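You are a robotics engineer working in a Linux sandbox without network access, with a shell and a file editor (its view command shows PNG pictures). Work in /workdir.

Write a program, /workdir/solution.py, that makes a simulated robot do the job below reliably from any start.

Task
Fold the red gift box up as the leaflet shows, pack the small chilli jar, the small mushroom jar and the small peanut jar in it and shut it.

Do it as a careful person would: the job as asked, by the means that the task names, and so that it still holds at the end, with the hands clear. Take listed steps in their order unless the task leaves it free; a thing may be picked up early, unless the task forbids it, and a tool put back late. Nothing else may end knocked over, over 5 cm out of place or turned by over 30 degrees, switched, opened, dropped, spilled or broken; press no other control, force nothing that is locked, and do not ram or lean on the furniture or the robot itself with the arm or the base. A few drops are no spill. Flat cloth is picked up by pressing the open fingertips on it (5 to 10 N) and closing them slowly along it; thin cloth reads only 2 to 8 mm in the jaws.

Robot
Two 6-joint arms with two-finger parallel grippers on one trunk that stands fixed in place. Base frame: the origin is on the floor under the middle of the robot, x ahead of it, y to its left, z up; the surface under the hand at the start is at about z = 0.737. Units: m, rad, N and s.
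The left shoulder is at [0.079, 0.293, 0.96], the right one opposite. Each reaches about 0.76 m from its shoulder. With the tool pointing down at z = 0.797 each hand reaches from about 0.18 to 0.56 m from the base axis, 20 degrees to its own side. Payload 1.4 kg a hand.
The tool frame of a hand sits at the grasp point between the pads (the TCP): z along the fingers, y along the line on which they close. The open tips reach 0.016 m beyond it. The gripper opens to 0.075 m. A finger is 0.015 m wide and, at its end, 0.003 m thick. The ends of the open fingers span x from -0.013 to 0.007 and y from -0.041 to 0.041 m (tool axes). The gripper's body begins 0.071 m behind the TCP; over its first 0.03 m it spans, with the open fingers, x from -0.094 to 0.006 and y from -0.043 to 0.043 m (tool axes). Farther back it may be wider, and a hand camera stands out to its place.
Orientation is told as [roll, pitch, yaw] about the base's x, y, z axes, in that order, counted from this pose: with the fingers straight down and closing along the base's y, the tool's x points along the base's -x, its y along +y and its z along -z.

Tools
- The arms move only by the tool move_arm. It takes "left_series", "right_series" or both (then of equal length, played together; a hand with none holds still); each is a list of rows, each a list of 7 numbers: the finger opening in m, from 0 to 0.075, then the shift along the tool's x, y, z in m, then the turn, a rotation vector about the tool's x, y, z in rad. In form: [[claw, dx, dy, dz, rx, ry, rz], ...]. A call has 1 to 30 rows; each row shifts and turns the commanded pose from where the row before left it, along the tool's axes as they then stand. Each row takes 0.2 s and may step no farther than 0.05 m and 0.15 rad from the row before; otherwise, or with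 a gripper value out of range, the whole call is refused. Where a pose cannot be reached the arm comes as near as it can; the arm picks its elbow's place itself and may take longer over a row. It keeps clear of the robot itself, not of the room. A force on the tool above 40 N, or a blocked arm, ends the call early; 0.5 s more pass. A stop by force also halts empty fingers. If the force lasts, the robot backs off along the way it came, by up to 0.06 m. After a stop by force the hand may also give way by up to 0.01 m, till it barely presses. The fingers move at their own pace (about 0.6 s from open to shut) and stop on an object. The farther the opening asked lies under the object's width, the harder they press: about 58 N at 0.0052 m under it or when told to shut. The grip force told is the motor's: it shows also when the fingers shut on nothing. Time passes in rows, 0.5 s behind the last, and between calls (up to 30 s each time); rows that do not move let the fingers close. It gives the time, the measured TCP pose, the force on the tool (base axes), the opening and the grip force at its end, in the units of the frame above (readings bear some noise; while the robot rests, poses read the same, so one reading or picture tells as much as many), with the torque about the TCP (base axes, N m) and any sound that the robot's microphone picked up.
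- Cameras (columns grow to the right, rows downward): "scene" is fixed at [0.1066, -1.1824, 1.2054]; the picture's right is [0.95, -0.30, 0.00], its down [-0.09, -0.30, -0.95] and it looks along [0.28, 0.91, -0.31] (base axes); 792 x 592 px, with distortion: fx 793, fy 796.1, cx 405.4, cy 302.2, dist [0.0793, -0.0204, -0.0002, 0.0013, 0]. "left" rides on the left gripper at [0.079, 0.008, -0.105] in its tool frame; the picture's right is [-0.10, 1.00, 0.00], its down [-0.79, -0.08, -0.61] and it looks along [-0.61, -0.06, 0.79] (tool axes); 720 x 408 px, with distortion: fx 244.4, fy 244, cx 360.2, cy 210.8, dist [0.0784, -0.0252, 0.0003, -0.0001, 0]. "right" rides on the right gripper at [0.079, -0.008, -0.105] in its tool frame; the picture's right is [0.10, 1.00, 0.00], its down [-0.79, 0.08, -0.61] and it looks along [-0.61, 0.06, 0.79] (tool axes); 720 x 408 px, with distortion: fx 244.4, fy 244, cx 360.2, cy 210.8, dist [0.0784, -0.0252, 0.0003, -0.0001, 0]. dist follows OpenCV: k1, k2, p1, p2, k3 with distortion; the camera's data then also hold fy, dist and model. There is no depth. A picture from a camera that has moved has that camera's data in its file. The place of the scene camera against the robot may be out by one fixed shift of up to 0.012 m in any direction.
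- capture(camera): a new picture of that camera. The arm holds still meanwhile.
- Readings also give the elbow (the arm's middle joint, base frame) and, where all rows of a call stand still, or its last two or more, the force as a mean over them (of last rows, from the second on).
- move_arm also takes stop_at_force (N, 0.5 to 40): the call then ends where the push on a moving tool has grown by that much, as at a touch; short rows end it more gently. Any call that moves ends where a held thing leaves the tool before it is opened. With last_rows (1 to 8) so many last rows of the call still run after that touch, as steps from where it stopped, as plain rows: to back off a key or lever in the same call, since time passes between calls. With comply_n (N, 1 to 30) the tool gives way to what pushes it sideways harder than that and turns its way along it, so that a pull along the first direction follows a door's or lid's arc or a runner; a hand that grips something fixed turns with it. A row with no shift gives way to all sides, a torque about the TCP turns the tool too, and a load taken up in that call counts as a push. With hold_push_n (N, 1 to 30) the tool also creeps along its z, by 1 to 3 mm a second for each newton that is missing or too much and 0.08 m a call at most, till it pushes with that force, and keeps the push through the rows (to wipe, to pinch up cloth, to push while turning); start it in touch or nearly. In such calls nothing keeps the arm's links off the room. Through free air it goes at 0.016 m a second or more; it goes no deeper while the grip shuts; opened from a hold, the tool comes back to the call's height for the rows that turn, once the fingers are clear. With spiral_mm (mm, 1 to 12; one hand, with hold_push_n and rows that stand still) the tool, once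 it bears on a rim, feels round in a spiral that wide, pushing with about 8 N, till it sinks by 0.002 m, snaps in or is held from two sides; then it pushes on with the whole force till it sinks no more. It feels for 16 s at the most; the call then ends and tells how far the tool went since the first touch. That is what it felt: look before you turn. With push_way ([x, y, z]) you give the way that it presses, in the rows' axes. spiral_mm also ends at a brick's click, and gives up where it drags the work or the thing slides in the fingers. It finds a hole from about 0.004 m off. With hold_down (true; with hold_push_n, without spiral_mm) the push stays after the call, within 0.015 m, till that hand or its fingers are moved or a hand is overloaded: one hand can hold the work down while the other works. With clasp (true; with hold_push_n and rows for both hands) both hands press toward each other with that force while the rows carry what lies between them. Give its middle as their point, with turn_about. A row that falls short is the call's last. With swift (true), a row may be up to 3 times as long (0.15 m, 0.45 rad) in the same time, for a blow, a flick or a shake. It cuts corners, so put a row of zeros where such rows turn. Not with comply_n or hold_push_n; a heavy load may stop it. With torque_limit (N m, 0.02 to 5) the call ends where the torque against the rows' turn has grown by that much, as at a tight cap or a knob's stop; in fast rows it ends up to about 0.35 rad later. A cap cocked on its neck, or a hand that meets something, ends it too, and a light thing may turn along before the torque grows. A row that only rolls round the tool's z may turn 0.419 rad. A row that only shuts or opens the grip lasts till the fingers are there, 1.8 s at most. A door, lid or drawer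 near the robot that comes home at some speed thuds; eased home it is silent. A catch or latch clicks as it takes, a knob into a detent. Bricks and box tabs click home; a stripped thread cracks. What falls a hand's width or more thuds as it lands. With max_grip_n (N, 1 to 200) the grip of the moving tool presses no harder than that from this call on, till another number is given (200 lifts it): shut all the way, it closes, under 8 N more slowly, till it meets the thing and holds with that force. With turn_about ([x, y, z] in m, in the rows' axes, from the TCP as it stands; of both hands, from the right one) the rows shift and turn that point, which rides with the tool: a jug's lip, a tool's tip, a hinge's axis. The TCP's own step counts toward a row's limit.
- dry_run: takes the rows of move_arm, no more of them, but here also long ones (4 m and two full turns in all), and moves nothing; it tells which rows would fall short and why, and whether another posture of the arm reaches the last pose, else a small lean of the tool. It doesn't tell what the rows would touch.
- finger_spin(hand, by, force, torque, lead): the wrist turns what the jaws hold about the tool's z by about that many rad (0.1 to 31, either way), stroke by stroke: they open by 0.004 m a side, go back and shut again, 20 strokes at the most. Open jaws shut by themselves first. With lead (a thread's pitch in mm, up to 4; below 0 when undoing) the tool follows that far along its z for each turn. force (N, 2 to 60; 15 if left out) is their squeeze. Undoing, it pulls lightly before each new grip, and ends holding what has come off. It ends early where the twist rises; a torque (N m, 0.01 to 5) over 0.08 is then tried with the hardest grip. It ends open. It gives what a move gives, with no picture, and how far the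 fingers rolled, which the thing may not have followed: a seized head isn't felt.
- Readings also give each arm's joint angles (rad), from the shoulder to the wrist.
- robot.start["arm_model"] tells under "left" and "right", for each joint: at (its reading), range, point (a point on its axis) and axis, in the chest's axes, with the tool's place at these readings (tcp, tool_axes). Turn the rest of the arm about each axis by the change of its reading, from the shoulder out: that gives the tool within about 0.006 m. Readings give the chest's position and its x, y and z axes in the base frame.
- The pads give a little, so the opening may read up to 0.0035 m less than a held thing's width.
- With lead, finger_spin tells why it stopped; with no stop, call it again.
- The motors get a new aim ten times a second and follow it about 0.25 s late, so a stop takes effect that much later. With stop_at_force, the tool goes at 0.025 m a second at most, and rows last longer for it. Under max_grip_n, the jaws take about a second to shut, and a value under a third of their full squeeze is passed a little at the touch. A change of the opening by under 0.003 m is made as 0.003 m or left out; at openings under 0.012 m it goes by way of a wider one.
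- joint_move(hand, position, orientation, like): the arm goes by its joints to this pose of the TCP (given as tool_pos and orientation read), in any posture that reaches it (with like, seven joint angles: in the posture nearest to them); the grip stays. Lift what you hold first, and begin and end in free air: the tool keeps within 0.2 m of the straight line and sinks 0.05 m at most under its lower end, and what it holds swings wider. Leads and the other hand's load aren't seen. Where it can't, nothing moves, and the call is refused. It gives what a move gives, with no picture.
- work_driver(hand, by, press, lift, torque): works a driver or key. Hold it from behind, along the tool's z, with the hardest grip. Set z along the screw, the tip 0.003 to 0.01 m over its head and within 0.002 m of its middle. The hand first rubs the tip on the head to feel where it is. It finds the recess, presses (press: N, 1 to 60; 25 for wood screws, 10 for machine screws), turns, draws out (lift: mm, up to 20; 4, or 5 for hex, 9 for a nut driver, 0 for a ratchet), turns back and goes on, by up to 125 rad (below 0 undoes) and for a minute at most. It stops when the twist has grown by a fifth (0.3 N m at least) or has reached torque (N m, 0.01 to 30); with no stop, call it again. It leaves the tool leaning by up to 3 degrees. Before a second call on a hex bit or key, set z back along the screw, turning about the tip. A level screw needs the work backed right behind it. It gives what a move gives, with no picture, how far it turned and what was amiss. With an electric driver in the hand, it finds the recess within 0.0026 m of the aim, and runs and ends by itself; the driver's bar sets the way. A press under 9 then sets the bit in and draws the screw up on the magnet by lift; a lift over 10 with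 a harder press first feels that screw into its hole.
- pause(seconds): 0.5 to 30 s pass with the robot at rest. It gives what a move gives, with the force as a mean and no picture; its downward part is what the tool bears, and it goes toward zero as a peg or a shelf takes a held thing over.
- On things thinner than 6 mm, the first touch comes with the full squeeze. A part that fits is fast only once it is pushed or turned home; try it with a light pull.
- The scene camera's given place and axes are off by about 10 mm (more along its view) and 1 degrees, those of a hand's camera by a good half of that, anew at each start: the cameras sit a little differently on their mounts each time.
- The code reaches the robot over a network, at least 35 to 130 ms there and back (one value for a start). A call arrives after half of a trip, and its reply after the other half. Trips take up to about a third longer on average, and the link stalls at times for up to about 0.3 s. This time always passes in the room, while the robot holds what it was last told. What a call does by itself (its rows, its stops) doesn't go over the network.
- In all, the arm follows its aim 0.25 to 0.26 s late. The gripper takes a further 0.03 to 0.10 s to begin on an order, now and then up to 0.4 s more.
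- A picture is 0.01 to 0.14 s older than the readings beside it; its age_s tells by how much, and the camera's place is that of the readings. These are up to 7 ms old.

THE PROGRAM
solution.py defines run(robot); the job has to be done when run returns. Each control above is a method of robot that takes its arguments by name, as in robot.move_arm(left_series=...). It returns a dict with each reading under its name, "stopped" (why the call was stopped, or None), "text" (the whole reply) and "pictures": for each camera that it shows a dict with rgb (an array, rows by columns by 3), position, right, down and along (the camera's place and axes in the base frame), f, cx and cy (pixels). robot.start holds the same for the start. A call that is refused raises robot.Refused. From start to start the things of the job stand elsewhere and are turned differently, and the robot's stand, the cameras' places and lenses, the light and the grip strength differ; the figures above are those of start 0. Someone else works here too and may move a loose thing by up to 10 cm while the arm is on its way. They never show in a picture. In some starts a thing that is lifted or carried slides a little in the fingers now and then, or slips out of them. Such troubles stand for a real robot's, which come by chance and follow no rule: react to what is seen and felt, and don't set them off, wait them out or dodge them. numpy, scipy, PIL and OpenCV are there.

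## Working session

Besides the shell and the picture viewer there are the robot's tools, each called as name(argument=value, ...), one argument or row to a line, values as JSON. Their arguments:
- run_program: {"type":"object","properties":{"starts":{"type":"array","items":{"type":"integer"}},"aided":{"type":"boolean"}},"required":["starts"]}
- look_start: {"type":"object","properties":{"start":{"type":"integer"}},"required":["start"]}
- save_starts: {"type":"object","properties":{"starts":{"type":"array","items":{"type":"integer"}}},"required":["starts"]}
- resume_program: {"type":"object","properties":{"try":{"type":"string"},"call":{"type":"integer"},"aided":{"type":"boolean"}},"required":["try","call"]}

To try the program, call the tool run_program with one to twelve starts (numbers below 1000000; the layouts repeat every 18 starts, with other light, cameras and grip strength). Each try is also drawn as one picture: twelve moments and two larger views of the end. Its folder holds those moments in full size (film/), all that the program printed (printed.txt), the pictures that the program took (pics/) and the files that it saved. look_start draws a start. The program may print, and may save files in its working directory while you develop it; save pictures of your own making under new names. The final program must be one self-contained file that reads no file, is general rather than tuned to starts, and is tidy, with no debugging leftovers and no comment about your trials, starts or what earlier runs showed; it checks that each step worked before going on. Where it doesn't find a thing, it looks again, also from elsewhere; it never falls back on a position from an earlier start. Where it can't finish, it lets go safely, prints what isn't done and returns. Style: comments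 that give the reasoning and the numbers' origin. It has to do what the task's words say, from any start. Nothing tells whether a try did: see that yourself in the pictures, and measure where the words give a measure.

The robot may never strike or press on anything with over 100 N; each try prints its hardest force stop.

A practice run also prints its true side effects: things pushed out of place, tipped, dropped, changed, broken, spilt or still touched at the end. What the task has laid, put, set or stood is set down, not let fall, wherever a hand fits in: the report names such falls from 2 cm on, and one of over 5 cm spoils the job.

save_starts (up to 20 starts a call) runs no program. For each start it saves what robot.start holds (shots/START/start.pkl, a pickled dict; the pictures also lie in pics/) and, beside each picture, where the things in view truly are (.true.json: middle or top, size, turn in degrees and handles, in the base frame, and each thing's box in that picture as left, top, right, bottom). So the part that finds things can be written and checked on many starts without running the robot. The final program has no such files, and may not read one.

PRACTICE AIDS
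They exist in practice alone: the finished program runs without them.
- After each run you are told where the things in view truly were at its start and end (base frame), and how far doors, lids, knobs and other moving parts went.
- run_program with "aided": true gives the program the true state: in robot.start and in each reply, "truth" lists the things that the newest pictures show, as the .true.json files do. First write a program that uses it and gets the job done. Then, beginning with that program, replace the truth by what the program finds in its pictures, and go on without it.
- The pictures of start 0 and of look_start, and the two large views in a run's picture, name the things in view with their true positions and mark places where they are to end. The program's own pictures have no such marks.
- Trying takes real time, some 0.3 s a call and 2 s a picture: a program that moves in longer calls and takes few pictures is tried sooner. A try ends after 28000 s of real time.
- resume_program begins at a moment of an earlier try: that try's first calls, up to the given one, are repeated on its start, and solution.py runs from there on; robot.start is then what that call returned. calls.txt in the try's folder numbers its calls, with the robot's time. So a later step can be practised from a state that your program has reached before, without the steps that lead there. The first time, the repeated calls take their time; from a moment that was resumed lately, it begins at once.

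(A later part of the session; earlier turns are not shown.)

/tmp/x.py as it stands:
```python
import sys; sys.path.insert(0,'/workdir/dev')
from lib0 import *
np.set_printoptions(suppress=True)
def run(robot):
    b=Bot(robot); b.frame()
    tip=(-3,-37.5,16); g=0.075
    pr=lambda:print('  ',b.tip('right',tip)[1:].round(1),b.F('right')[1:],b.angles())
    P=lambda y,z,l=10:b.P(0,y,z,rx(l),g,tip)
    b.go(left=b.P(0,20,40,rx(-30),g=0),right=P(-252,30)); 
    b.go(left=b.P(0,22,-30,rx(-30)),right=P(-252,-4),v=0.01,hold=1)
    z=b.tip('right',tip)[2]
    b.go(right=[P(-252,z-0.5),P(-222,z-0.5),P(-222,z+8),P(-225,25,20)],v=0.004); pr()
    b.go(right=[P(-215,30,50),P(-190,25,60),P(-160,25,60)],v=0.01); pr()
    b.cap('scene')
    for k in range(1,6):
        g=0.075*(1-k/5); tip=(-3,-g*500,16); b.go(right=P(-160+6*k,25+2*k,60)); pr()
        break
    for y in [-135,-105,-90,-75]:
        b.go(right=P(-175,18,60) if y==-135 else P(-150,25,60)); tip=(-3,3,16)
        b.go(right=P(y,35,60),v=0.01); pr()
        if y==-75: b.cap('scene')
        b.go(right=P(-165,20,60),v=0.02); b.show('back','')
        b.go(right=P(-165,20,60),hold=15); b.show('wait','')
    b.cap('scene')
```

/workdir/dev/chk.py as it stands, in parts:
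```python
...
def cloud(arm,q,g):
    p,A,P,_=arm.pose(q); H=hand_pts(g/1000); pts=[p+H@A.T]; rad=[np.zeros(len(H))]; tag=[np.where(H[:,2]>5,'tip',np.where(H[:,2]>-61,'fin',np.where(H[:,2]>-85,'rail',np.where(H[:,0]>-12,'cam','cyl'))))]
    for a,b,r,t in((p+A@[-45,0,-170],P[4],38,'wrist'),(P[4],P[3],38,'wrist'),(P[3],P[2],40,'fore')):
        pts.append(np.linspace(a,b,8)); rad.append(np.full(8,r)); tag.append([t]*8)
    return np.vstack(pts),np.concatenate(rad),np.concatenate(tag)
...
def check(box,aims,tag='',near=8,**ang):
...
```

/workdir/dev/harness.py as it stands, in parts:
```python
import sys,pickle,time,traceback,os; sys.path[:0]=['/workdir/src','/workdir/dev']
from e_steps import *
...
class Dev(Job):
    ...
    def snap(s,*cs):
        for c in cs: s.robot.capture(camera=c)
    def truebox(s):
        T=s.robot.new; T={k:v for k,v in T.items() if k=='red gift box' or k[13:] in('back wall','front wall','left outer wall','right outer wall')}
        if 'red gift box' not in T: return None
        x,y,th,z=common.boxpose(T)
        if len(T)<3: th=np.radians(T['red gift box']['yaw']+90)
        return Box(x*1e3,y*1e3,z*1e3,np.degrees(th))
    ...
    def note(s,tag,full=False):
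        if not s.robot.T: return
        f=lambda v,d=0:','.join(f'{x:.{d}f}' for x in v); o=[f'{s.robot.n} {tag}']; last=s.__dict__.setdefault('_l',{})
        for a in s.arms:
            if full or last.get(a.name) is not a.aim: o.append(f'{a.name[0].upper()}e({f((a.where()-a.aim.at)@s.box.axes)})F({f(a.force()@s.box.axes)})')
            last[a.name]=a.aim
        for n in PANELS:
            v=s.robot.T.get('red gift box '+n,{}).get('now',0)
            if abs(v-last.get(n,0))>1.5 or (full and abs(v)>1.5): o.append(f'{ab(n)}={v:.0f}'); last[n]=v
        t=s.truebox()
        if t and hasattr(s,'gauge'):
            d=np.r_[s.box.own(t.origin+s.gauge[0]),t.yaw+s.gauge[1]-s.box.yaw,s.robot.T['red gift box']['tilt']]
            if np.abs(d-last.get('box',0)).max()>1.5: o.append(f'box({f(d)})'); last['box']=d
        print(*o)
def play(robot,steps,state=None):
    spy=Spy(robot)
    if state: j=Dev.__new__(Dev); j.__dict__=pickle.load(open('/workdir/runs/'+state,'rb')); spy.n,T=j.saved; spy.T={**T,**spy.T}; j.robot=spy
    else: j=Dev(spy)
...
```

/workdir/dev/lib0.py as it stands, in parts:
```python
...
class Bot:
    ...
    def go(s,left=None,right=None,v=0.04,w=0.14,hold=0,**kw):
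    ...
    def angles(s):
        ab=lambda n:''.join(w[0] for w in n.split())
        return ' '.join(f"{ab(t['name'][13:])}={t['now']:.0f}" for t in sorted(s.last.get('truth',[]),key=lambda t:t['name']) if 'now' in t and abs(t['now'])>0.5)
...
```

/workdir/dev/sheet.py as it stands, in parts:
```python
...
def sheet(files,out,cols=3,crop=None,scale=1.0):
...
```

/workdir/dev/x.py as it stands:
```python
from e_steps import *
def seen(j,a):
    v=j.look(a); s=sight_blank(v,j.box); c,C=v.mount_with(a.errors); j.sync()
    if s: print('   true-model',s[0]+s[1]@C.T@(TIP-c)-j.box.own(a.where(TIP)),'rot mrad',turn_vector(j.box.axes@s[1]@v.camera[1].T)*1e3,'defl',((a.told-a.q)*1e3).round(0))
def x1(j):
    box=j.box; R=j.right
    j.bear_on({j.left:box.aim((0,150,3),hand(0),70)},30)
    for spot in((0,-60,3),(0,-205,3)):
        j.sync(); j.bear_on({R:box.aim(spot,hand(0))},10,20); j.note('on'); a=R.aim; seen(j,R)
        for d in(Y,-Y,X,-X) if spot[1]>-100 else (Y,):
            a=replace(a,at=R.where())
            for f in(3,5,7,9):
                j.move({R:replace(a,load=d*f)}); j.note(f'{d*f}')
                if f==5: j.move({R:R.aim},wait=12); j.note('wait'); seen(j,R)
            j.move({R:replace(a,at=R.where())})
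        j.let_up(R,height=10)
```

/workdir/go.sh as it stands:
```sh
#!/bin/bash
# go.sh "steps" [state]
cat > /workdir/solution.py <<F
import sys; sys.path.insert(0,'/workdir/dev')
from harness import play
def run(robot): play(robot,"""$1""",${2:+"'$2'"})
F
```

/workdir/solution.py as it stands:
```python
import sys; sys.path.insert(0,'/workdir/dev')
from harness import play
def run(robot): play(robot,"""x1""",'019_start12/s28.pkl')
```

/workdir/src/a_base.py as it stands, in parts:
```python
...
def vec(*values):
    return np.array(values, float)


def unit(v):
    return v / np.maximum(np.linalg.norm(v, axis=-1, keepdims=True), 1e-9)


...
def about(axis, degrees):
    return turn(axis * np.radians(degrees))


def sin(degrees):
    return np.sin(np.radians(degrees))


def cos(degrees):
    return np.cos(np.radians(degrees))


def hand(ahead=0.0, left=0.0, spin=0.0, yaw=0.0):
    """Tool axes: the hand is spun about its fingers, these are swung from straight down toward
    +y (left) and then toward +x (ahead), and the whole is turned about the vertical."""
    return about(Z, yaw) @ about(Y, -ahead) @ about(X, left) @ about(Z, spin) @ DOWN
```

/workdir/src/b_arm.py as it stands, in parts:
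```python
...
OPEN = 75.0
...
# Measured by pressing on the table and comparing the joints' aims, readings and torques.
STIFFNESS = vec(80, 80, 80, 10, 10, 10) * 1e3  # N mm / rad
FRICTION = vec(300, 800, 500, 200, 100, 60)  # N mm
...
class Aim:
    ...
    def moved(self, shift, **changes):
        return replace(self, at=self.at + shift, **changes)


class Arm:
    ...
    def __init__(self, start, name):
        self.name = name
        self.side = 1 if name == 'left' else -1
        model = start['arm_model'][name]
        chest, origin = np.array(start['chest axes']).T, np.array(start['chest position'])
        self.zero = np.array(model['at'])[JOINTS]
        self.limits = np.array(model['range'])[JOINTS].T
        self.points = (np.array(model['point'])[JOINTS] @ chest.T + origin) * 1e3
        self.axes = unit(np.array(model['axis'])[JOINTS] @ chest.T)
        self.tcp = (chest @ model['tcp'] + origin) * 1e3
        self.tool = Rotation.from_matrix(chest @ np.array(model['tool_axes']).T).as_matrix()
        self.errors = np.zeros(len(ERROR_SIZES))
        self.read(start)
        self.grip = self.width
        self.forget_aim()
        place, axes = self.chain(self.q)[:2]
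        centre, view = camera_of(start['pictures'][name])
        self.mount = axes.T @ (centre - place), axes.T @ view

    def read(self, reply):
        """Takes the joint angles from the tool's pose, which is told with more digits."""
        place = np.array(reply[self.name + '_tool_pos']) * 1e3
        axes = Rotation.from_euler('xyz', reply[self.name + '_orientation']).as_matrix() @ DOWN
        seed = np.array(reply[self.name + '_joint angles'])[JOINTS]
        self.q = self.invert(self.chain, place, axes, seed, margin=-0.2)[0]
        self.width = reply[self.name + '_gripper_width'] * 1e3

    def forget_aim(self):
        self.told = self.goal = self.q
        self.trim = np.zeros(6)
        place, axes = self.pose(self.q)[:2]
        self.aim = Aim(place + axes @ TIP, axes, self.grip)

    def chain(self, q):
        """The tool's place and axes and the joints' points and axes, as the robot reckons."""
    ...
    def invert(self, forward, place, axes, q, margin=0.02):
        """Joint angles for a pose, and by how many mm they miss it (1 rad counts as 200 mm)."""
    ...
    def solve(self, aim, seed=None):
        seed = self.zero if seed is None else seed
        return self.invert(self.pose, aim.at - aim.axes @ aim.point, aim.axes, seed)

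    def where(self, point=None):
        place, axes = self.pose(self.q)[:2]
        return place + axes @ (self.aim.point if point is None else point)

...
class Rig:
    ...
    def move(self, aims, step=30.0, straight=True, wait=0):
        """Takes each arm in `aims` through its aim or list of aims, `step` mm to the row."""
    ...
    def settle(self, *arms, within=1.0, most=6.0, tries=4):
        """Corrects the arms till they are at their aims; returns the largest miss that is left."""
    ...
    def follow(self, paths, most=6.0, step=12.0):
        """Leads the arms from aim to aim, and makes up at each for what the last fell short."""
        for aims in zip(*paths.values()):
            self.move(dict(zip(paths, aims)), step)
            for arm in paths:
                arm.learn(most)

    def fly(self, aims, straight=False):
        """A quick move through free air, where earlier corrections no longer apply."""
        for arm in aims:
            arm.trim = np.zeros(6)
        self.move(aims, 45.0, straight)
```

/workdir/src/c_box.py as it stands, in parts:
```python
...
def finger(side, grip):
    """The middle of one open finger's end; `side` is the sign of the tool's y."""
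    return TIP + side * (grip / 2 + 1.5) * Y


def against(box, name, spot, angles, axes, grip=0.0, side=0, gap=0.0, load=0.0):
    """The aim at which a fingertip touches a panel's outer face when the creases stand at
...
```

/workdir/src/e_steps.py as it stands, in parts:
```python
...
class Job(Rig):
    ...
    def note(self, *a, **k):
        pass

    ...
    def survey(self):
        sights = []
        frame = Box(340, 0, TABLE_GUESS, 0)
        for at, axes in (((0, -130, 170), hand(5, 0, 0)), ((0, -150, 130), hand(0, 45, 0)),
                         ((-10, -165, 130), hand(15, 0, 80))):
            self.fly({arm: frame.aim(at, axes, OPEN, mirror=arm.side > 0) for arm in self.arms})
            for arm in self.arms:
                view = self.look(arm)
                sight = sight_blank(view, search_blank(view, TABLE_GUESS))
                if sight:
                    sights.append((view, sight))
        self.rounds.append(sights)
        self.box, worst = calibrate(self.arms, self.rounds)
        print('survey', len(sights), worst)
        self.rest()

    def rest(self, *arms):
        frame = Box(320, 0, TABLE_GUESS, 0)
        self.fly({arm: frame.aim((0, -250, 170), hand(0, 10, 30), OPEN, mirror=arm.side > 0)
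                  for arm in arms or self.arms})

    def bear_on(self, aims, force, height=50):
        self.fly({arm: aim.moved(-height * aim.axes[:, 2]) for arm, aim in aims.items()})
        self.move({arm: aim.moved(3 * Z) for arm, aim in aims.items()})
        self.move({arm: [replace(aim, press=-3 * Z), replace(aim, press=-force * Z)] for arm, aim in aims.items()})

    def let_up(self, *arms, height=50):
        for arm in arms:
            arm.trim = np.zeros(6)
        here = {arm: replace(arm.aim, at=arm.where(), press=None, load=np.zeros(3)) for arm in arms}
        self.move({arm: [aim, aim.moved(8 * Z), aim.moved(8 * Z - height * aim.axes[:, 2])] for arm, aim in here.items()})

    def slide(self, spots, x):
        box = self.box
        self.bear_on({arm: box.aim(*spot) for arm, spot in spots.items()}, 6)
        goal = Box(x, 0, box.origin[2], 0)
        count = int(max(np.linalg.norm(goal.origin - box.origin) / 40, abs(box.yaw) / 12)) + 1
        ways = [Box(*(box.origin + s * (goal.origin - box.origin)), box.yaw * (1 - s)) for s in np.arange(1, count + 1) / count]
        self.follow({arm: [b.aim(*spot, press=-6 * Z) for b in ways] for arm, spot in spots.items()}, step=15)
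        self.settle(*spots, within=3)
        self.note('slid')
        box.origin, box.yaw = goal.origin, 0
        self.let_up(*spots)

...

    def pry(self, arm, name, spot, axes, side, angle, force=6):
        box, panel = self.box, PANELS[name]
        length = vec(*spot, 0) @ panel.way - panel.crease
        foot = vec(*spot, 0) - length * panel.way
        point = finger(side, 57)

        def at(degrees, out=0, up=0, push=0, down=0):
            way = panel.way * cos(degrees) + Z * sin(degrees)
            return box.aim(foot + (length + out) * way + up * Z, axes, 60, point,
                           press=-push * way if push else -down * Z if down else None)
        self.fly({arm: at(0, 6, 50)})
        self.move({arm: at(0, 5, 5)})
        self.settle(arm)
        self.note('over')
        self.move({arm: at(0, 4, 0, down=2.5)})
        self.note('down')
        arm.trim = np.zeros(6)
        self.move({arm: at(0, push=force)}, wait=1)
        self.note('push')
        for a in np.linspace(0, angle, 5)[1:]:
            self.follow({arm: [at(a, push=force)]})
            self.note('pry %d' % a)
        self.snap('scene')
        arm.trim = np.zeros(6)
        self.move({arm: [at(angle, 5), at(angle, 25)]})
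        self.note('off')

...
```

```bash
cd /workdir
python3 - <<'E'
s=open('src/b_arm.py').read()
s=s.replace("STIFFNESS = vec(80, 80, 80, 10, 10, 10) * 1e3  # N mm / rad","GIVE = vec(10, 5, 12, 12, 14, 10) / 100  # the links yield this much more than the motors read\nSTIFFNESS = vec(80, 80, 80, 10, 10, 10) * 1e3 / (1 + GIVE)  # N mm / rad")
s=s.replace("        self.read(start)\n","        self.told = self.zero\n        self.read(start)\n")
s=s.replace("        self.q = self.invert(self.chain, place, axes, seed, margin=-0.2)[0]\n","        self.motors = self.invert(self.chain, place, axes, seed, margin=-0.2)[0]\n        self.q = self.motors - GIVE * (self.told - self.motors)\n")
s=s.replace("self.told = self.goal = self.q\n","self.told = self.goal = self.q = self.motors\n")
open('src/b_arm.py','w').write(s)
s=open('src/e_steps.py').read()
s=s[:s.index("    def pry(self")]+'''    def pry(self, arm, name, spot, axes, side, angle, force=5):
        box, panel = self.box, PANELS[name]
        length = vec(*spot, 0) @ panel.way - panel.crease
        foot = vec(*spot, 0) - length * panel.way
        point = finger(side, 72)

        def at(degrees, out=0, up=0, push=0, down=0):
            way = panel.way * cos(degrees) + Z * sin(degrees)
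            return box.aim(foot + (length + out) * way + up * Z, axes, 75, point,
                           press=-push * way - down * Z if push or down else None)
        self.fly({arm: at(0, 6, 50)})
        self.move({arm: at(0, 5, 5)})
        self.settle(arm)
        self.move({arm: at(0, 4, 0, down=3)})
        self.note('down')
        arm.trim = np.zeros(6)
        self.move({arm: at(0, -2, push=force + 3, down=4)}, wait=1)
        self.note('push')
        foot += box.own(arm.where()) - vec(*spot, 0)
        self.move({arm: at(2, push=force)})
        for a in np.linspace(0, angle, 5)[1:]:
            self.follow({arm: [at(a, push=force)]}, step=6)
            self.note('pry %d' % a)
        arm.trim = np.zeros(6)
        self.move({arm: [at(angle, 5), at(angle, 25)]})

    def pry_wing(self):
        self.bear_on({self.left: self.box.aim((190, 65, 3), hand(12, -5, -20), 50)}, 20)
        self.pry(self.right, 'right lid wing', (200, -148), hand(0, 7), -1, 38)
        self.let_up(self.left)

    def raise_back(self):
        box, arm = self.box, self.right
        self.bear_on({self.left: box.aim((-20, 65, 3), hand(0, -30, -90), 40)}, 18)
        flat = hand(0, 68)

        def low(y, z=3):
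            return box.aim((158, y, z), flat, OPEN, finger(-1, OPEN))
        self.fly({arm: low(-165, 60)})
        self.move({arm: low(-160, 4)})
        self.settle(arm)
        self.note('start')
        for y in (-140, -120, -100, -85):
            self.follow({arm: [low(y)]})
            self.note('under')
        self.snap('scene')

        def at(t, y=-85, r=92, gap=0):
            return against(box, 'back wall', (61.5 + r, y), {'back wall': t}, about(Y, -0.85 * t) @ flat, OPEN, -1, gap, load=0 if gap else t / 45)
        for t in (10, 25, 40, 55, 70, 85, 100):
            self.follow({arm: [at(t)]})
            self.note('back %d' % t)
        self.snap('scene')
        arm.trim = np.zeros(6)
        self.move({arm: [at(70, gap=3), at(40, gap=10), at(40, -170, gap=15)]})
        self.let_up(self.left)
'''
s=s.replace("(((0, -130, 170), hand(5, 0, 0)), ((0, -150, 130), hand(0, 45, 0)),\n                         ((-10, -165, 130), hand(15, 0, 80)))","(((0, -130, 170), hand(5, 0, 0)), ((0, -150, 130), hand(0, 45, 0)),\n                         ((-10, -165, 130), hand(15, 0, 80))) if not self.rounds else (((-50, -170, 50), hand(0, 20, 85)), ((0, -110, 60), hand(25, 0, 0)), ((130, -150, 40), hand(0, 5, 0)), ((80, -130, 70), hand(0, 60, 0)))")
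s=s.replace("        self.follow({arm: [b.aim(*spot, press=-6 * Z) for b in ways] for arm, spot in spots.items()}, step=15)\n","        for b in ways:\n            self.follow({arm: [b.aim(*spot, press=-8 * Z)] for arm, spot in spots.items()}, step=15)\n            box.origin, box.yaw = b.origin, b.yaw\n            self.note('drag')\n").replace("spots.items()}, 6)","spots.items()}, 8)").replace("/ 40, abs(box.yaw) / 12","/ 20, abs(box.yaw) / 8")
open('src/e_steps.py','w').write(s)
E
cat > dev/t.py <<'E'
from chk import *
b=Box(275,0,737,0)
hold=b.aim((-20,65,3),hand(0,-30,-90),40,press=vec(0,0,-18))
for t in(0,25,55,85,100,115): check(b,{R:against(b,'back wall',(153,-85),{'back wall':t},about(Y,-.85*t)@hand(0,68),75,-1,load=t/45),L:hold},f'A{t}',bw=t,rlw=25)
E
python3 dev/t.py; ./go.sh "survey centre survey pry_wing sync raise_back"
```

```text
A0 | R:J5=21 table/fin=-1 l/fin@8=-2 rlw/fin@10=-1 | L:J3=30
A25 | R:J5=24 l/fin@8=-1 rlw/fin@10=-1 | L:J3=30
A55 | R:J5=28 l/fin@8=-1 rlw/fin@10=-1 | L:J3=30
A85 | R:MISS80 J4=1 plat/fore=6 table/cam=4 rlw/fin@48=4 | L:J3=30
A100 | R:MISS208 J3=0 plat/fore=-25 table/fin=-24 rfe/fin@41=5 row/fin@50=-9 rwt/fin@56=-9 riw/fin@60=-9 | L:J3=30 l/wrist=-11 f/wrist=-18 llw/wrist=-7
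A115 | R:MISS362 J3=1 plat/wrist=-60 table/fin=-87 | L:J3=30 l/cyl=-17 f/wrist=-11 llw/cyl=-23
```

```bash
cd /workdir && sed -i 's/about(Y,-.85\*t)@hand(0,68)/hand(0,68,.75*t)/' dev/t.py && sed -i 's/about(Y, -0.85 \* t) @ flat/hand(0, 68, 0.75 * t)/; s/flat = hand(0, 68)/flat = hand(0, 66)/' src/e_steps.py && python3 dev/t.py
```

```text
A0 | R:J5=21 table/fin=-1 l/fin@8=-2 rlw/fin@10=-1 | L:J3=30
A25 | R:J5=21 l/fin@8=-1 rlw/fin@9=-1 | L:J3=30
A55 | R:J5=21 l/fin@7=0 rlw/rail=-1 | L:J3=30
A85 | R:J5=22 l/fin@6=1 rlw/rail=-0 | L:J3=30
A100 | R:J5=23 l/fin@5=2 rlw/fin@7=3 | L:J3=30 l/wrist=-11 f/wrist=-18 llw/wrist=-7
A115 | R:J3=16 l/fin@2=2 rlw/fin@6=3 | L:J3=30 l/cyl=-17 f/wrist=-11 llw/cyl=-23
```

run_program(
  starts=[12],
  aided=true,
)

```text
start 12: the program ran to its end; ended at 90 s after 76 calls; force stops 0; side effects: none; picture: runs/022_start12/film.png
truly, at the start (base frame, m): red gift box middle [0.41, 0.004, 0.737], turned -94.0 degrees; small chilli jar middle [0.498, 0.3, 0.755], turned -107.0 degrees; red gift box inside top [0.413, 0.003, 0.738], turned -94.0 degrees; small mushroom jar middle [0.661, 0.23, 0.755], turned -100.0 degrees; small peanut jar middle [0.446, -0.357, 0.755], turned 10.0 degrees; red gift box right front ear middle [0.309, -0.118, 0.737], turned to -0.0 degrees (shut 90.0, open 0.0); red gift box left front ear middle [0.325, 0.137, 0.737], turned to -0.0 degrees (shut 90.0, open 0.0); red gift box front wall middle [0.316, 0.01, 0.737], turned to 0.0 degrees (shut 90.0, open 0.0); red gift box right outer wall middle [0.401, -0.132, 0.737], turned to 0.0 degrees (shut 90.0, open 0.0); red gift box left outer wall middle [0.418, 0.139, 0.737], turned to 0.0 degrees (shut 90.0, open 0.0);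 red gift box left wall top middle [0.421, 0.175, 0.737], turned to 0.0 degrees (shut 90.0, open 0.0); red gift box right wall top middle [0.399, -0.168, 0.737], turned to 0.0 degrees (shut 90.0, open 0.0); red gift box left inner wall middle [0.423, 0.21, 0.737], turned to 0.0 degrees (shut 90.0, open 0.0); red gift box right inner wall middle [0.396, -0.203, 0.737], turned to 0.0 degrees (shut 90.0, open 0.0); red gift box right back ear middle [0.494, -0.129, 0.737], turned to 0.0 degrees (shut 90.0, open 0.0); red gift box left back ear middle [0.51, 0.125, 0.737], turned to 0.0 degrees (shut 90.0, open 0.0)
truly, at the end (base frame, m): red gift box middle [0.315, 0.005, 0.74], turned -83.0 degrees; small chilli jar middle [0.498, 0.3, 0.755], turned -107.0 degrees; red gift box inside top [0.319, 0.006, 0.742], turned -83.0 degrees; small mushroom jar middle [0.661, 0.23, 0.755], turned -100.0 degrees; small peanut jar middle [0.446, -0.357, 0.755], turned 10.0 degrees; red gift box left outer wall middle [0.299, 0.141, 0.741], turned to 0.7 degrees (shut 90.0, open 0.0); red gift box left wall top middle [0.295, 0.176, 0.741], turned to 0.2 degrees (shut 90.0, open 0.0); red gift box left front ear middle [0.208, 0.122, 0.745], turned to 0.0 degrees (shut 90.0, open 0.0); red gift box right back ear middle [0.421, -0.111, 0.737], turned to 0.7 degrees (shut 90.0, open 0.0); red gift box right wall top middle [0.334, -0.165, 0.741], turned to 0.2 degrees (shut 90.0, open 0.0); red gift box right inner wall middle [0.338, -0.2, 0.742], turned to 0.2 degrees (shut 90.0, open 0.0); red gift box left inner wall middle [0.291, 0.211, 0.742], turned to 0.0 degrees (shut 90.0, open 0.0); red gift box left back ear middle [0.392, 0.143, 0.737], turned to 0.4 degrees (shut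 90.0, open 0.0); red gift box right outer wall middle [0.33, -0.13, 0.741], turned to 0.6 degrees (shut 90.0, open 0.0); red gift box front wall middle [0.222, -0.005, 0.746], turned to 0.1 degrees (shut 90.0, open 0.0); red gift box right lid wing middle [0.514, -0.088, 0.742], turned to 12.2 degrees (shut 90.0, open 0.0)
truly, parts that move: red gift box right front ear turns from 90 (shut) to 0 (open) degrees: -0 at the start, -0 to -0 on the way, 0 at the end; red gift box left front ear turns from 90 (shut) to 0 (open) degrees: -0 at the start, -0 to -0 on the way, 0 at the end; red gift box front wall turns from 90 (shut) to 0 (open) degrees: 0 at the start, 0 to 0.1 on the way, 0.1 at the end; red gift box right outer wall turns from 90 (shut) to 0 (open) degrees: 0 at the start, 0 to 0.6 on the way, 0.6 at the end; red gift box left outer wall turns from 90 (shut) to 0 (open) degrees: 0 at the start, 0 to 1 on the way, 0.7 at the end; red gift box left wall top turns from 90 (shut) to 0 (open) degrees: 0 at the start, 0 to 0.2 on the way, 0.2 at the end; red gift box right wall top turns from 90 (shut) to 0 (open) degrees: 0 at the start, 0 to 0.2 on the way, 0.2 at the end; red gift box left inner wall turns from 90 (shut) to 0 (open) degrees: 0 at the start, 0 to 0 on the way, 0 at the end
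survey 6 1.1986421288134554
gauge [-8.6 -2.1  2.1] -0.6231523511788355
10 == survey t=14 Le(-0,-0,-1)F(0,0,1) Re(-0,-1,-1)F(-0,0,1)
14 drag Le(19,-0,2)F(-1,-1,-8) Re(18,5,1)F(-1,-0,-8) box(18,1,0,-1,0)
15 drag Le(13,-1,2)F(-3,-0,-8) Re(14,4,1)F(-3,-0,-7)
16 drag Le(9,-2,2)F(-3,-0,-8) Re(6,2,1)F(-3,-1,-8) box(17,-0,0,-1,0)
17 drag Le(4,-2,2)F(-4,-0,-9) Re(2,-0,1)F(-3,-0,-7)
18 drag Le(1,-1,2)F(-4,-0,-10) Re(0,-1,1)F(-3,-1,-8)
19 drag Le(-2,1,2)F(-4,0,-9) Re(1,-1,1)F(-4,-0,-10) box(19,-1,0,-0,0)
20 drag Le(-2,2,2)F(-4,0,-10) Re(-0,-1,1)F(-4,-0,-9) box(21,-1,0,-1,0)
20 slid
21 == centre t=39 Le(-2,2,-3)F(0,-0,3) Re(-0,-2,-2)F(-0,0,2)
survey 8 1.618988419699637
gauge [-8.6 -0.4  1.9] -0.5278868247855738
34 == survey t=58 Le(1,1,-1)F(-0,-0,0) Re(1,1,1)F(-0,-0,-1) box(0,0,0,0,0)
44 down Le(2,1,3)F(0,-0,-20) Re(-0,-1,0)F(-0,0,-2)
45 push Re(-1,-0,1)F(0,8,-4)
47 pry 9 Re(1,0,-6)F(-0,5,1) rlw=3
48 pry 19 Re(1,-1,-5)F(-0,5,2) rlw=13
49 pry 28 Re(1,-2,-5)F(-1,6,3) rlw=22
50 pry 38 Re(-5,36,5)F(0,1,1) rlw=12
52 == pry_wing t=85 Le(2,1,0)F(-0,-0,-1) Re(-1,-1,-5)F(0,0,2) rlw=12
61 start Le(0,1,4)F(0,-2,-22) Re(-1,-0,0)F(-0,0,-0)
62 under Re(-0,-0,0)F(0,1,-0)
63 under Re(0,-8,-1)F(0,4,-2)
64 under Re(10,-6,-1)F(-1,5,-1) box(8,3,0,5,0)
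65 under Re(-2,0,-1)F(-0,4,-0) rlw=16 box(12,5,0,8,0)
67 back 10 Re(2,1,-6)F(-1,3,1) bw=4 rlw=20
68 back 25 Re(2,-0,-7)F(-2,2,3) bw=16 rlw=29
69 back 40 Re(-15,10,14)F(-0,0,0) bw=3 rlw=12
70 back 55 Re(-8,3,3)F(-0,1,-0)
71 back 70 Re(-4,1,-1)F(0,1,-1)
72 back 85 Re(-5,0,-3)F(0,1,-1)
73 back 100 Re(-4,-1,-2)F(0,2,-2)
76 == raise_back t=122 Le(0,2,-2)F(-0,-0,1) Re(0,1,1)F(0,-0,0) bw=3 rlw=12 box(11,4,0,7,3)
```

```bash
cd /workdir && ls runs/022_start12/film; python3 - <<'E'
import sys,glob; sys.path.insert(0,'dev')
from harness import *
ims=[pickle.load(open(f,'rb'))['pic']['rgb'][...,::-1] for f in sorted(glob.glob('runs/022*/c*scene*'))[:1]]+sorted(glob.glob('runs/022*/film/*'))[9:11]
common.sheet(ims,'out/a.png',cols=3,crop=(270,190,560,400),scale=1.7)
E
```

```text
00_0s.png
01_14s.png
02_19s.png
03_32s.png
04_38s.png
05_49s.png
06_54s.png
07_66s.png
08_71s.png
09_78s.png
10_83s.png
11_90s.png
```

View /workdir/out/a.png

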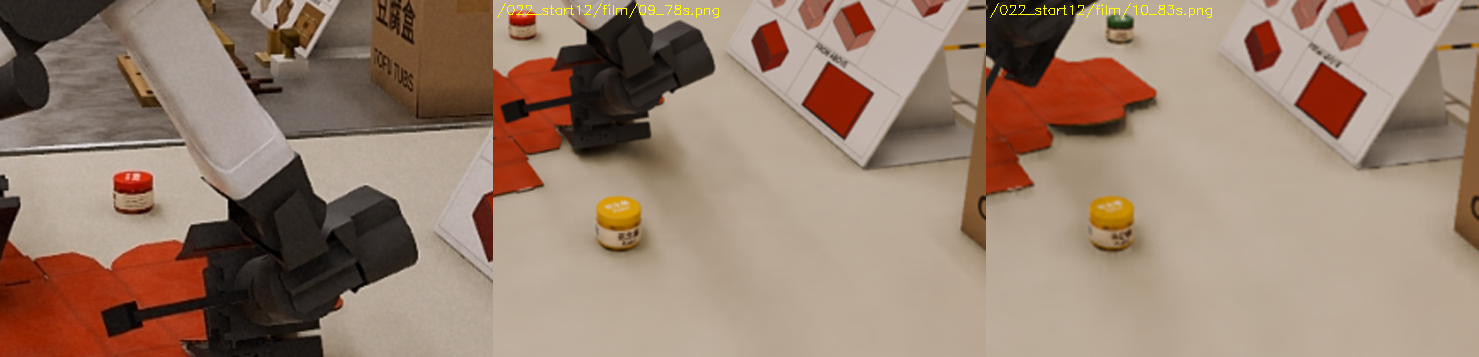

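```bash
cd /workdir && python3 - <<'E'
s=open('dev/harness.py').read()
s=s.replace("        print(*o)\n","        print(*o)\n        for k,cs in SNAP.items():\n            if re.match(k,tag): s.snap(*cs.split())\n").replace("import sys,","SNAP={}\nimport re,sys,",1).replace("    def truebox","    def snapat(s,**k): SNAP.update(k)\n    def truebox")
open('dev/harness.py','w').write(s)
E
sed -i "/self.snap('scene')/d" src/e_steps.py; sed -i 's/for t in (10, 25, 40, 55, 70, 85, 100)/for t in (10, 25, 32)/; s/for y in (-140, -120, -100, -85)/for y in (-140, -130, -120, -100, -85)/' src/e_steps.py; ./go.sh "snapat(under='right',back='right') sync raise_back" 022_start12/s52.pkl
```

```text
(no output)
```

resume_program(
  try="022_start12",
  call=52,
  aided=true,
)

```text
start 12: the program ran to its end; ended at 85 s after 24 calls; force stops 0; side effects: none; picture: runs/023_start12/film.png
truly, at the start (base frame, m): red gift box middle [0.41, 0.004, 0.737], turned -94.0 degrees; small chilli jar middle [0.498, 0.3, 0.755], turned -107.0 degrees; red gift box inside top [0.413, 0.003, 0.738], turned -94.0 degrees; small mushroom jar middle [0.661, 0.23, 0.755], turned -100.0 degrees; small peanut jar middle [0.446, -0.357, 0.755], turned 10.0 degrees; red gift box right front ear middle [0.309, -0.118, 0.737], turned to -0.0 degrees (shut 90.0, open 0.0); red gift box left front ear middle [0.325, 0.137, 0.737], turned to -0.0 degrees (shut 90.0, open 0.0); red gift box front wall middle [0.316, 0.01, 0.737], turned to 0.0 degrees (shut 90.0, open 0.0); red gift box right outer wall middle [0.401, -0.132, 0.737], turned to 0.0 degrees (shut 90.0, open 0.0); red gift box left outer wall middle [0.418, 0.139, 0.737], turned to 0.0 degrees (shut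 90.0, open 0.0); red gift box left wall top middle [0.421, 0.175, 0.737], turned to 0.0 degrees (shut 90.0, open 0.0); red gift box right wall top middle [0.399, -0.168, 0.737], turned to 0.0 degrees (shut 90.0, open 0.0); red gift box left inner wall middle [0.423, 0.21, 0.737], turned to 0.0 degrees (shut 90.0, open 0.0); red gift box right inner wall middle [0.396, -0.203, 0.737], turned to 0.0 degrees (shut 90.0, open 0.0); red gift box right back ear middle [0.494, -0.129, 0.737], turned to 0.0 degrees (shut 90.0, open 0.0); red gift box left back ear middle [0.51, 0.125, 0.737], turned to 0.0 degrees (shut 90.0, open 0.0)
truly, at the end (base frame, m): red gift box middle [0.301, -0.001, 0.737], turned -92.0 degrees; small chilli jar middle [0.498, 0.3, 0.755], turned -107.0 degrees; red gift box inside top [0.305, -0.001, 0.739], turned -92.0 degrees; small mushroom jar middle [0.661, 0.23, 0.755], turned -100.0 degrees; small peanut jar middle [0.446, -0.357, 0.755], turned 10.0 degrees; red gift box right lid wing middle [0.476, -0.123, 0.78], turned to 14.1 degrees (shut 90.0, open 0.0); red gift box left outer wall middle [0.306, 0.135, 0.737], turned to 0.0 degrees (shut 90.0, open 0.0); red gift box right back ear middle [0.387, -0.132, 0.746], turned to 0.0 degrees (shut 90.0, open 0.0); red gift box left front ear middle [0.213, 0.13, 0.737], turned to 0.0 degrees (shut 90.0, open 0.0); red gift box left wall top middle [0.308, 0.171, 0.737], turned to 0.1 degrees (shut 90.0, open 0.0); red gift box left inner wall middle [0.309, 0.206, 0.737], turned to -0.0 degrees (shut 90.0, open 0.0); red gift box left back ear middle [0.397, 0.123, 0.746], turned to 0.0 degrees (shut 90.0, open 0.0); red gift box front wall middle [0.207, 0.003, 0.737], turned to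 0.0 degrees (shut 90.0, open 0.0); red gift box right wall top middle [0.294, -0.172, 0.737], turned to 0.1 degrees (shut 90.0, open 0.0); red gift box right outer wall middle [0.295, -0.136, 0.737], turned to 0.0 degrees (shut 90.0, open 0.0); red gift box back wall middle [0.393, -0.004, 0.747], turned to 17.3 degrees (shut 90.0, open 0.0)
truly, parts that move: red gift box right front ear turns from 90 (shut) to 0 (open) degrees: -0 at the start, -0 to -0 on the way, 0 at the end; red gift box left front ear turns from 90 (shut) to 0 (open) degrees: -0 at the start, -0 to -0 on the way, 0 at the end; red gift box front wall turns from 90 (shut) to 0 (open) degrees: 0 at the start, 0 to 0 on the way, 0 at the end; red gift box right outer wall turns from 90 (shut) to 0 (open) degrees: 0 at the start, 0 to 0 on the way, 0 at the end; red gift box left outer wall turns from 90 (shut) to 0 (open) degrees: 0 at the start, 0 to 0 on the way, 0 at the end; red gift box left wall top turns from 90 (shut) to 0 (open) degrees: 0 at the start, 0 to 0.1 on the way, 0.1 at the end; red gift box right wall top turns from 90 (shut) to 0 (open) degrees: 0 at the start, 0 to 0.1 on the way, 0.1 at the end; red gift box left inner wall turns from 90 (shut) to 0 (open) degrees: 0 at the start, 0 to 0 on the way, -0 at the end
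58 start Le(-0,1,4)F(0,-1,-21) Re(0,0,1)F(-0,-0,-0)
59 under Re(-0,-2,-1)F(-0,1,-1)
61 under Re(-2,1,-1)F(-1,0,0)
63 under Re(-1,-1,-1)F(-0,1,-0) rlw=14
65 under Re(1,-2,-1)F(-0,1,-0) rlw=20
67 under Re(3,-4,-1)F(-0,3,-1) bw=3
69 back 10 Re(5,-2,-5)F(-1,2,1) bw=7 l=2
71 back 25 Re(4,-3,-5)F(-2,1,3) bw=21 l=3
73 back 32 Re(2,-3,-2)F(-2,2,3) bw=30
76 == raise_back t=33 Le(-0,1,-2)F(-0,0,1) Re(0,1,1)F(0,-0,0) bw=17 l=3 rlw=14 box(-4,-2,0,-2,0)
```

```bash
cd /workdir && cat > dev/v.py <<'E'
# v.py RUN|l glob cols scale [x0 y0 x1 y1]
import sys,glob; sys.path.insert(0,'/workdir/dev')
from harness import *
a=sys.argv
d=sorted(glob.glob('/workdir/runs/*'))[-1] if a[1]=='l' else glob.glob(f'/workdir/runs/{a[1]}*')[0]
ims=[]
for f in sorted(sum([glob.glob(d+'/c'+g+'.pkl') for g in a[2].split(',')],[])):
    im=pickle.load(open(f,'rb'))['pic']['rgb'][...,::-1].copy(); s=float(a[4])
    if len(a)>8: x0,y0,x1,y1=map(int,a[5:9]); im=im[y0:y1,x0:x1]
    im=cv2.resize(im,None,fx=s,fy=s,interpolation=cv2.INTER_CUBIC if s>1 else cv2.INTER_AREA)
    cv2.putText(im,f.split('/')[-1][1:6],(3,14),0,0.5,(255,0,0),1); ims.append(im)
common.sheet(ims,'/workdir/out/a.png',cols=int(a[3]))
E
python3 dev/v.py l '*right*' 4 1.3 180 130 460 370
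```

```text
(no output)
```

View /workdir/out/a.png

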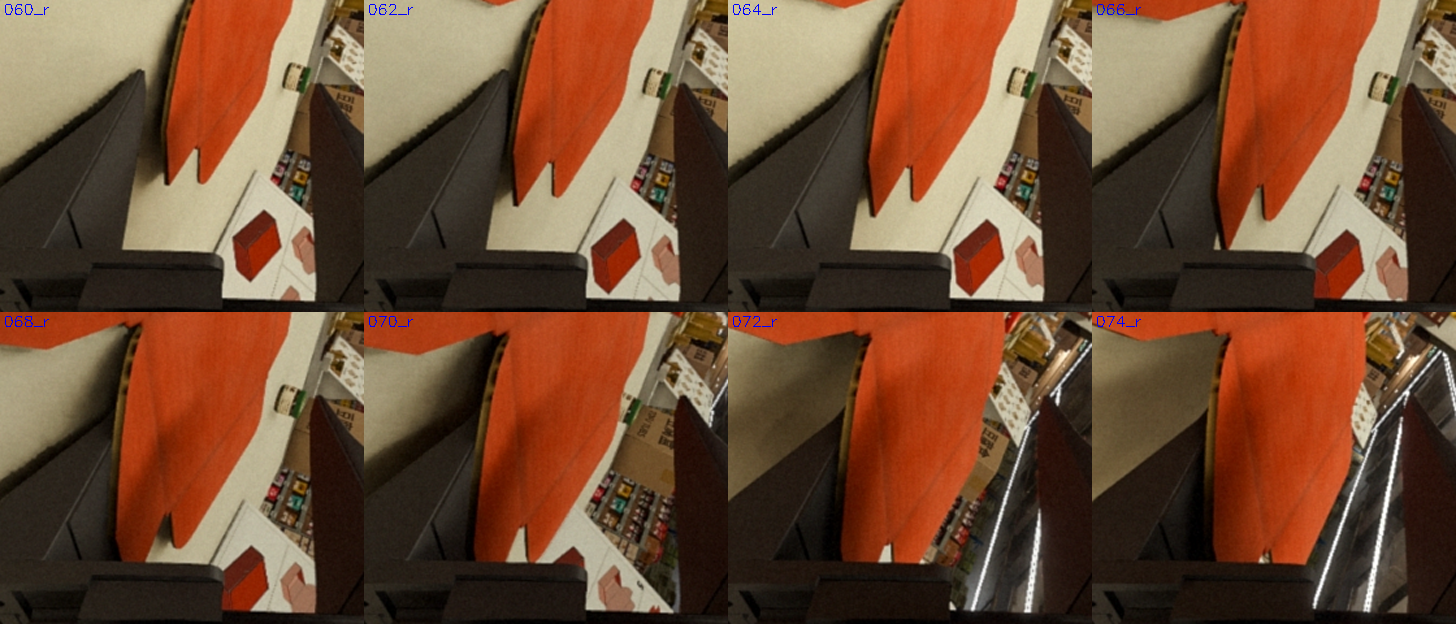

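```bash
cd /workdir && python3 - <<'E'
s=open('src/e_steps.py').read()
s=s[:s.index("    def raise_back")]+'''    def raise_back(self):
        box, arm = self.box, self.right
        self.bear_on({self.left: box.aim((-15, 60, 3), hand(0, -25, -90), 60)}, 22)

        def low(x, y, z=4.5):
            return box.aim((x, y, z), hand(0, 66), OPEN, finger(-1, OPEN))
        self.fly({arm: low(175, -165, 60)})
        self.move({arm: low(175, -158, 5)})
        self.settle(arm)
        self.follow({arm: [low(175, -143), low(172, -128), low(168, -113), low(163, -100, 6)]})
        self.note('under')

        def at(t, y=-85, r=92, gap=0):
            return against(box, 'back wall', (61.5 + r, y), {'back wall': t}, hand(0, 68, 0.6 * t), OPEN, -1, gap, load=0 if gap else 0.5 + t / 50)
        for t in (10, 25, 40, 55, 70, 82, 92):
            self.follow({arm: [at(t)]})
        self.note('back %d' % t)
        arm.trim = np.zeros(6)
        self.move({arm: [at(65, gap=3), at(38, gap=10), at(38, -170, gap=15)]})
        self.let_up(self.left, height=10)
        self.rest(arm)

    def shift(self, x):
        box, arm = self.box, self.left
        self.bear_on({arm: box.aim((0, 30, 3), hand(0, -10, -90), OPEN)}, 8, 10)
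        way = (vec(x, 0, box.origin[2]) - box.origin) * 1.15
        aim = replace(arm.aim, load=3 * unit(way))
        self.follow({arm: [aim.moved(s * way) for s in np.linspace(0, 1, int(np.linalg.norm(way) / 25) + 2)[1:]]})
        self.let_up(arm, height=10)

    def pry_front(self):
        self.bear_on({self.left: self.box.aim((15, 50, 3), hand(0, -25, -90), 60)}, 25, 10)
        self.pry(self.right, 'front wall', (-126.4, -60), hand(7, 0, 90), 1, 55, 6)
        self.let_up(self.left)
        self.move({self.right: self.right.aim.moved(60 * Z)})
        self.rest(self.right)

    def flip_back(self):
        box, arm = self.box, self.right
        self.bear_on({self.left: box.aim((0, 185, 3), hand(0, -25, -90), OPEN)}, 28)

        def at(t, lean, r, y=-82, gap=0):
            return against(box, 'back wall', (61.5 + r, y), {'back wall': t}, hand(0, lean), gap=gap, load=0 if gap else min(t - 35, 0.43 * t + 8) * 4.2 / r)
        t0 = box.angles['back wall']
        self.fly({arm: at(t0, 70, 95, -180, 25)})
        self.move({arm: at(t0, 70, 95, gap=25)})
        for t, lean, r in ((t0 + 5, 72, 95), (62, 72, 95), (78, 70, 93), (92, 65, 88), (105, 60, 82), (118, 55, 74), (130, 50, 66), (142, 45, 60), (152, 45, 57), (160, 45, 56)):
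            self.follow({arm: [at(t, lean, r)]})
            self.note('back %d' % t)
        self.settle(arm)
        self.note('set')
        arm.trim = np.zeros(6)
        self.move({arm: [at(140, 45, 58, gap=1), at(110, 50, 58, gap=1), at(80, 55, 60, gap=1), at(70, 60, 65, gap=12), at(70, 60, 65, -180, 12)]}, 12)
        self.rest(arm)

    def flip_front(self):
        box, arm = self.box, self.right

        def at(t, r=53, gap=0):
            return against(box, 'front wall', (-61.5 - r, -30), {'front wall': t}, hand(30, 0, 90), 50, 1, gap, load=0 if gap else min(t - t0, 0.43 * t + 8) * 4.2 / r)
        t0 = box.angles['front wall']
        low = box.aim((-138, -30, 4), hand(30, 0, 90), 50, finger(1, 50))
        self.fly({arm: low.moved(70 * Z + 20 * X)})
        self.move({arm: [low.moved(40 * Z), low]})
        self.settle(arm)
        self.follow({arm: [box.aim((-61.5 - 65 * cos(t0) + 10, -30, 5), hand(30, 0, 90), 50, finger(1, 50))]})
        self.note('in')
        for t in (t0, 35, 50, 65, 80, 95, 110, 125, 140, 152, 162):
            self.follow({arm: [at(t)]})
            self.note('front %d' % t)
        self.settle(arm)
        self.note('set')
        arm.trim = np.zeros(6)
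        self.move({arm: [at(140, gap=1), at(110, gap=1), at(80, gap=1), at(75, gap=10), at(80, 110, 10)]}, 12)
        self.let_up(self.left)
'''
open('src/e_steps.py','w').write(s)
E
./go.sh "sync raise_back sync shift(370) sync pry_front sync flip_back sync flip_front snap('scene')" 022_start12/s52.pkl
```

```text
(no output)
```

resume_program(
  try="022_start12",
  call=52,
  aided=true,
)

```text
start 12: the program ran to its end; ended at 112 s after 43 calls; force stops 0; side effects: giftbox is still touched; giftbox front is still touched; picture: runs/024_start12/film.png
truly, at the start (base frame, m): red gift box middle [0.41, 0.004, 0.737], turned -94.0 degrees; small chilli jar middle [0.498, 0.3, 0.755], turned -107.0 degrees; red gift box inside top [0.413, 0.003, 0.738], turned -94.0 degrees; small mushroom jar middle [0.661, 0.23, 0.755], turned -100.0 degrees; small peanut jar middle [0.446, -0.357, 0.755], turned 10.0 degrees; red gift box right front ear middle [0.309, -0.118, 0.737], turned to -0.0 degrees (shut 90.0, open 0.0); red gift box left front ear middle [0.325, 0.137, 0.737], turned to -0.0 degrees (shut 90.0, open 0.0); red gift box front wall middle [0.316, 0.01, 0.737], turned to 0.0 degrees (shut 90.0, open 0.0); red gift box right outer wall middle [0.401, -0.132, 0.737], turned to 0.0 degrees (shut 90.0, open 0.0); red gift box left outer wall middle [0.418, 0.139, 0.737], turned to 0.0 degrees (shut 90.0, open 0.0); red gift box left wall top middle [0.421, 0.175, 0.737], turned to 0.0 degrees (shut 90.0, open 0.0); red gift box right wall top middle [0.399, -0.168, 0.737], turned to 0.0 degrees (shut 90.0, open 0.0); red gift box left inner wall middle [0.423, 0.21, 0.737], turned to 0.0 degrees (shut 90.0, open 0.0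); red gift box right inner wall middle [0.396, -0.203, 0.737], turned to 0.0 degrees (shut 90.0, open 0.0); red gift box right back ear middle [0.494, -0.129, 0.737], turned to 0.0 degrees (shut 90.0, open 0.0); red gift box left back ear middle [0.51, 0.125, 0.737], turned to 0.0 degrees (shut 90.0, open 0.0)
truly, at the end (base frame, m): red gift box middle [0.365, 0.0, 0.737], turned -94.0 degrees; small chilli jar middle [0.498, 0.3, 0.755], turned -107.0 degrees; red gift box inside top [0.369, 0.0, 0.738], turned -94.0 degrees; small mushroom jar middle [0.661, 0.23, 0.755], turned -100.0 degrees; small peanut jar middle [0.446, -0.357, 0.755], turned 10.0 degrees; red gift box front wall middle [0.271, 0.008, 0.737], turned to -0.0 degrees (shut 90.0, open 0.0); red gift box right front ear middle [0.263, -0.12, 0.737], turned to 0.0 degrees (shut 90.0, open 0.0); red gift box left outer wall middle [0.375, 0.136, 0.737], turned to 0.0 degrees (shut 90.0, open 0.0); red gift box back wall middle [0.453, -0.006, 0.755], turned to 32.8 degrees (shut 90.0, open 0.0); red gift box left back ear middle [0.462, 0.121, 0.754], turned to 0.0 degrees (shut 90.0, open 0.0); red gift box left wall top middle [0.378, 0.172, 0.737], turned to 0.1 degrees (shut 90.0, open 0.0); red gift box right outer wall middle [0.354, -0.135, 0.737], turned to 0.0 degrees (shut 90.0, open 0.0); red gift box left front ear middle [0.282, 0.135, 0.737], turned to 0.0 degrees (shut 90.0, open 0.0); red gift box right wall top middle [0.352, -0.171, 0.737], turned to 0.1 degrees (shut 90.0, open 0.0); red gift box left inner wall middle [0.38, 0.207, 0.737], turned to -0.0 degrees (shut 90.0, open 0.0); red gift box left lid wing middle [0.54, 0.104, 0.805], turned to 0.0 degrees (shut 90.0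, open 0.0)
truly, parts that move: red gift box right front ear turns from 90 (shut) to 0 (open) degrees: -0 at the start, -0 to -0 on the way, 0 at the end; red gift box left front ear turns from 90 (shut) to 0 (open) degrees: -0 at the start, -0 to -0 on the way, 0 at the end; red gift box front wall turns from 90 (shut) to 0 (open) degrees: 0 at the start, 0 to 0 on the way, -0 at the end; red gift box right outer wall turns from 90 (shut) to 0 (open) degrees: 0 at the start, 0 to 0 on the way, 0 at the end; red gift box left outer wall turns from 90 (shut) to 0 (open) degrees: 0 at the start, 0 to 1.6 on the way, 0 at the end; red gift box left wall top turns from 90 (shut) to 0 (open) degrees: 0 at the start, 0 to 0.1 on the way, 0.1 at the end; red gift box right wall top turns from 90 (shut) to 0 (open) degrees: 0 at the start, 0 to 0.1 on the way, 0.1 at the end; red gift box left inner wall turns from 90 (shut) to 0 (open) degrees: 0 at the start, 0 to 0 on the way, -0 at the end
65 under Le(-0,1,3)F(0,-1,-25) Re(0,-3,-2)F(0,2,-0) rlw=20
72 back 92 Re(3,1,5)F(-6,3,-3) bw=90 l=-5 low=2 rlw=-1 box(-2,-0,0,-1,2)
75 == raise_back t=40 Le(-1,2,-1)F(-0,-0,0) Re(2,-0,-2)F(-0,0,1) bw=36 l=1 rlw=11 box(-2,0,0,-0,0)
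83 == shift(370) t=53 Le(-2,1,-4)F(-0,0,1) Re(2,-0,-2)F(-0,0,1) bw=33 low=0 rlw=11 box(62,1,0,-4,0)
93 down Le(0,3,2)F(-0,-1,-27) Re(2,2,1)F(-0,-0,-1) box(0,0,0,0,0)

    self.pry(self.right, 'front wall', (-126.4, -60), hand(7, 0, 90), 1, 55, 6)
    ~~~~~~~~^^^^^^^^^^^^^^^^^^^^^^^^^^^^^^^^^^^^^^^^^^^^^^^^^^^^^^^^^^^^^^^^^^^
  File "/workdir/src/e_steps.py", line 82, in pry
    self.move({arm: at(0, -2, push=force + 3, down=4)}, wait=1)
    ~~~~~~~~~^^^^^^^^^^^^^^^^^^^^^^^^^^^^^^^^^^^^^^^^^^^^^^^^^^
  File "/workdir/src/b_arm.py", line 220, in move
    self.play(rows)
    ~~~~~~~~~^^^^^^
  File "/workdir/src/b_arm.py", line 236, in play
    raise Failed('a move ended early: ' + why)
a_base.Failed: a move ended early: right hand out of reach, approached as far as the arm can: row 2 (row 2: the arm would meet the other arm; short by 0.021 m and 0.087 rad)

94 fail Le(1,3,2)F(-0,-1,-27) Re(0,0,0)F(0,0,0) bw=33 rlw=11
```

```bash
cd /workdir && cat > dev/x.py <<'E'
from e_steps import *
import re,pickle
def x1(j):
    import chk
    L,R=j.left,j.right; b=Box(370,0,740,0); rng=np.random.default_rng(0); out=[]
    for sl in(0,-90):
      j.rest(); j.fly({L:b.aim((20,40,60),hand(0,-15,sl),40)})
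      for sp,ah,le in((0,0,10),(90,20,0),(0,0,55)):
        for x0,y0,d in((20,-200,Y),(-60,-200,Y),(100,-200,Y),(-130,-110,X)):
            j.fly({R:[b.aim((x0,-200,60),hand(ah,le,sp),40),b.aim((x0,y0,60),hand(ah,le,sp),40)]})
            ax=R.chain(R.told)[1]; r=j.robot.dry_run(right_series=[[0.04,*(ax.T@d*0.008),0,0,0]]*30)
            m=re.search(r'row (\d+)',r['text'])
            if not m or 'other arm' not in r['text']: continue
            q=R.solve(R.aim.moved(d*8*(int(m[1])-.5)))[0]
            (P,r,t),(Q,s,u)=chk.cloud(R,q,40),chk.cloud(L,L.told,40); D=np.linalg.norm(P[:,None]-Q,axis=2)-r[:,None]-s; i,k=np.unravel_index(D.argmin(),D.shape)
            out.append(f'{t[i]}/{u[k]}={D.min():.0f}')
        j.fly({R:b.aim((x0,-200,60),hand(ah,le,sp),40)})
      print(*out); out=[]
E
./go.sh x1
```

```text
(no output)
```

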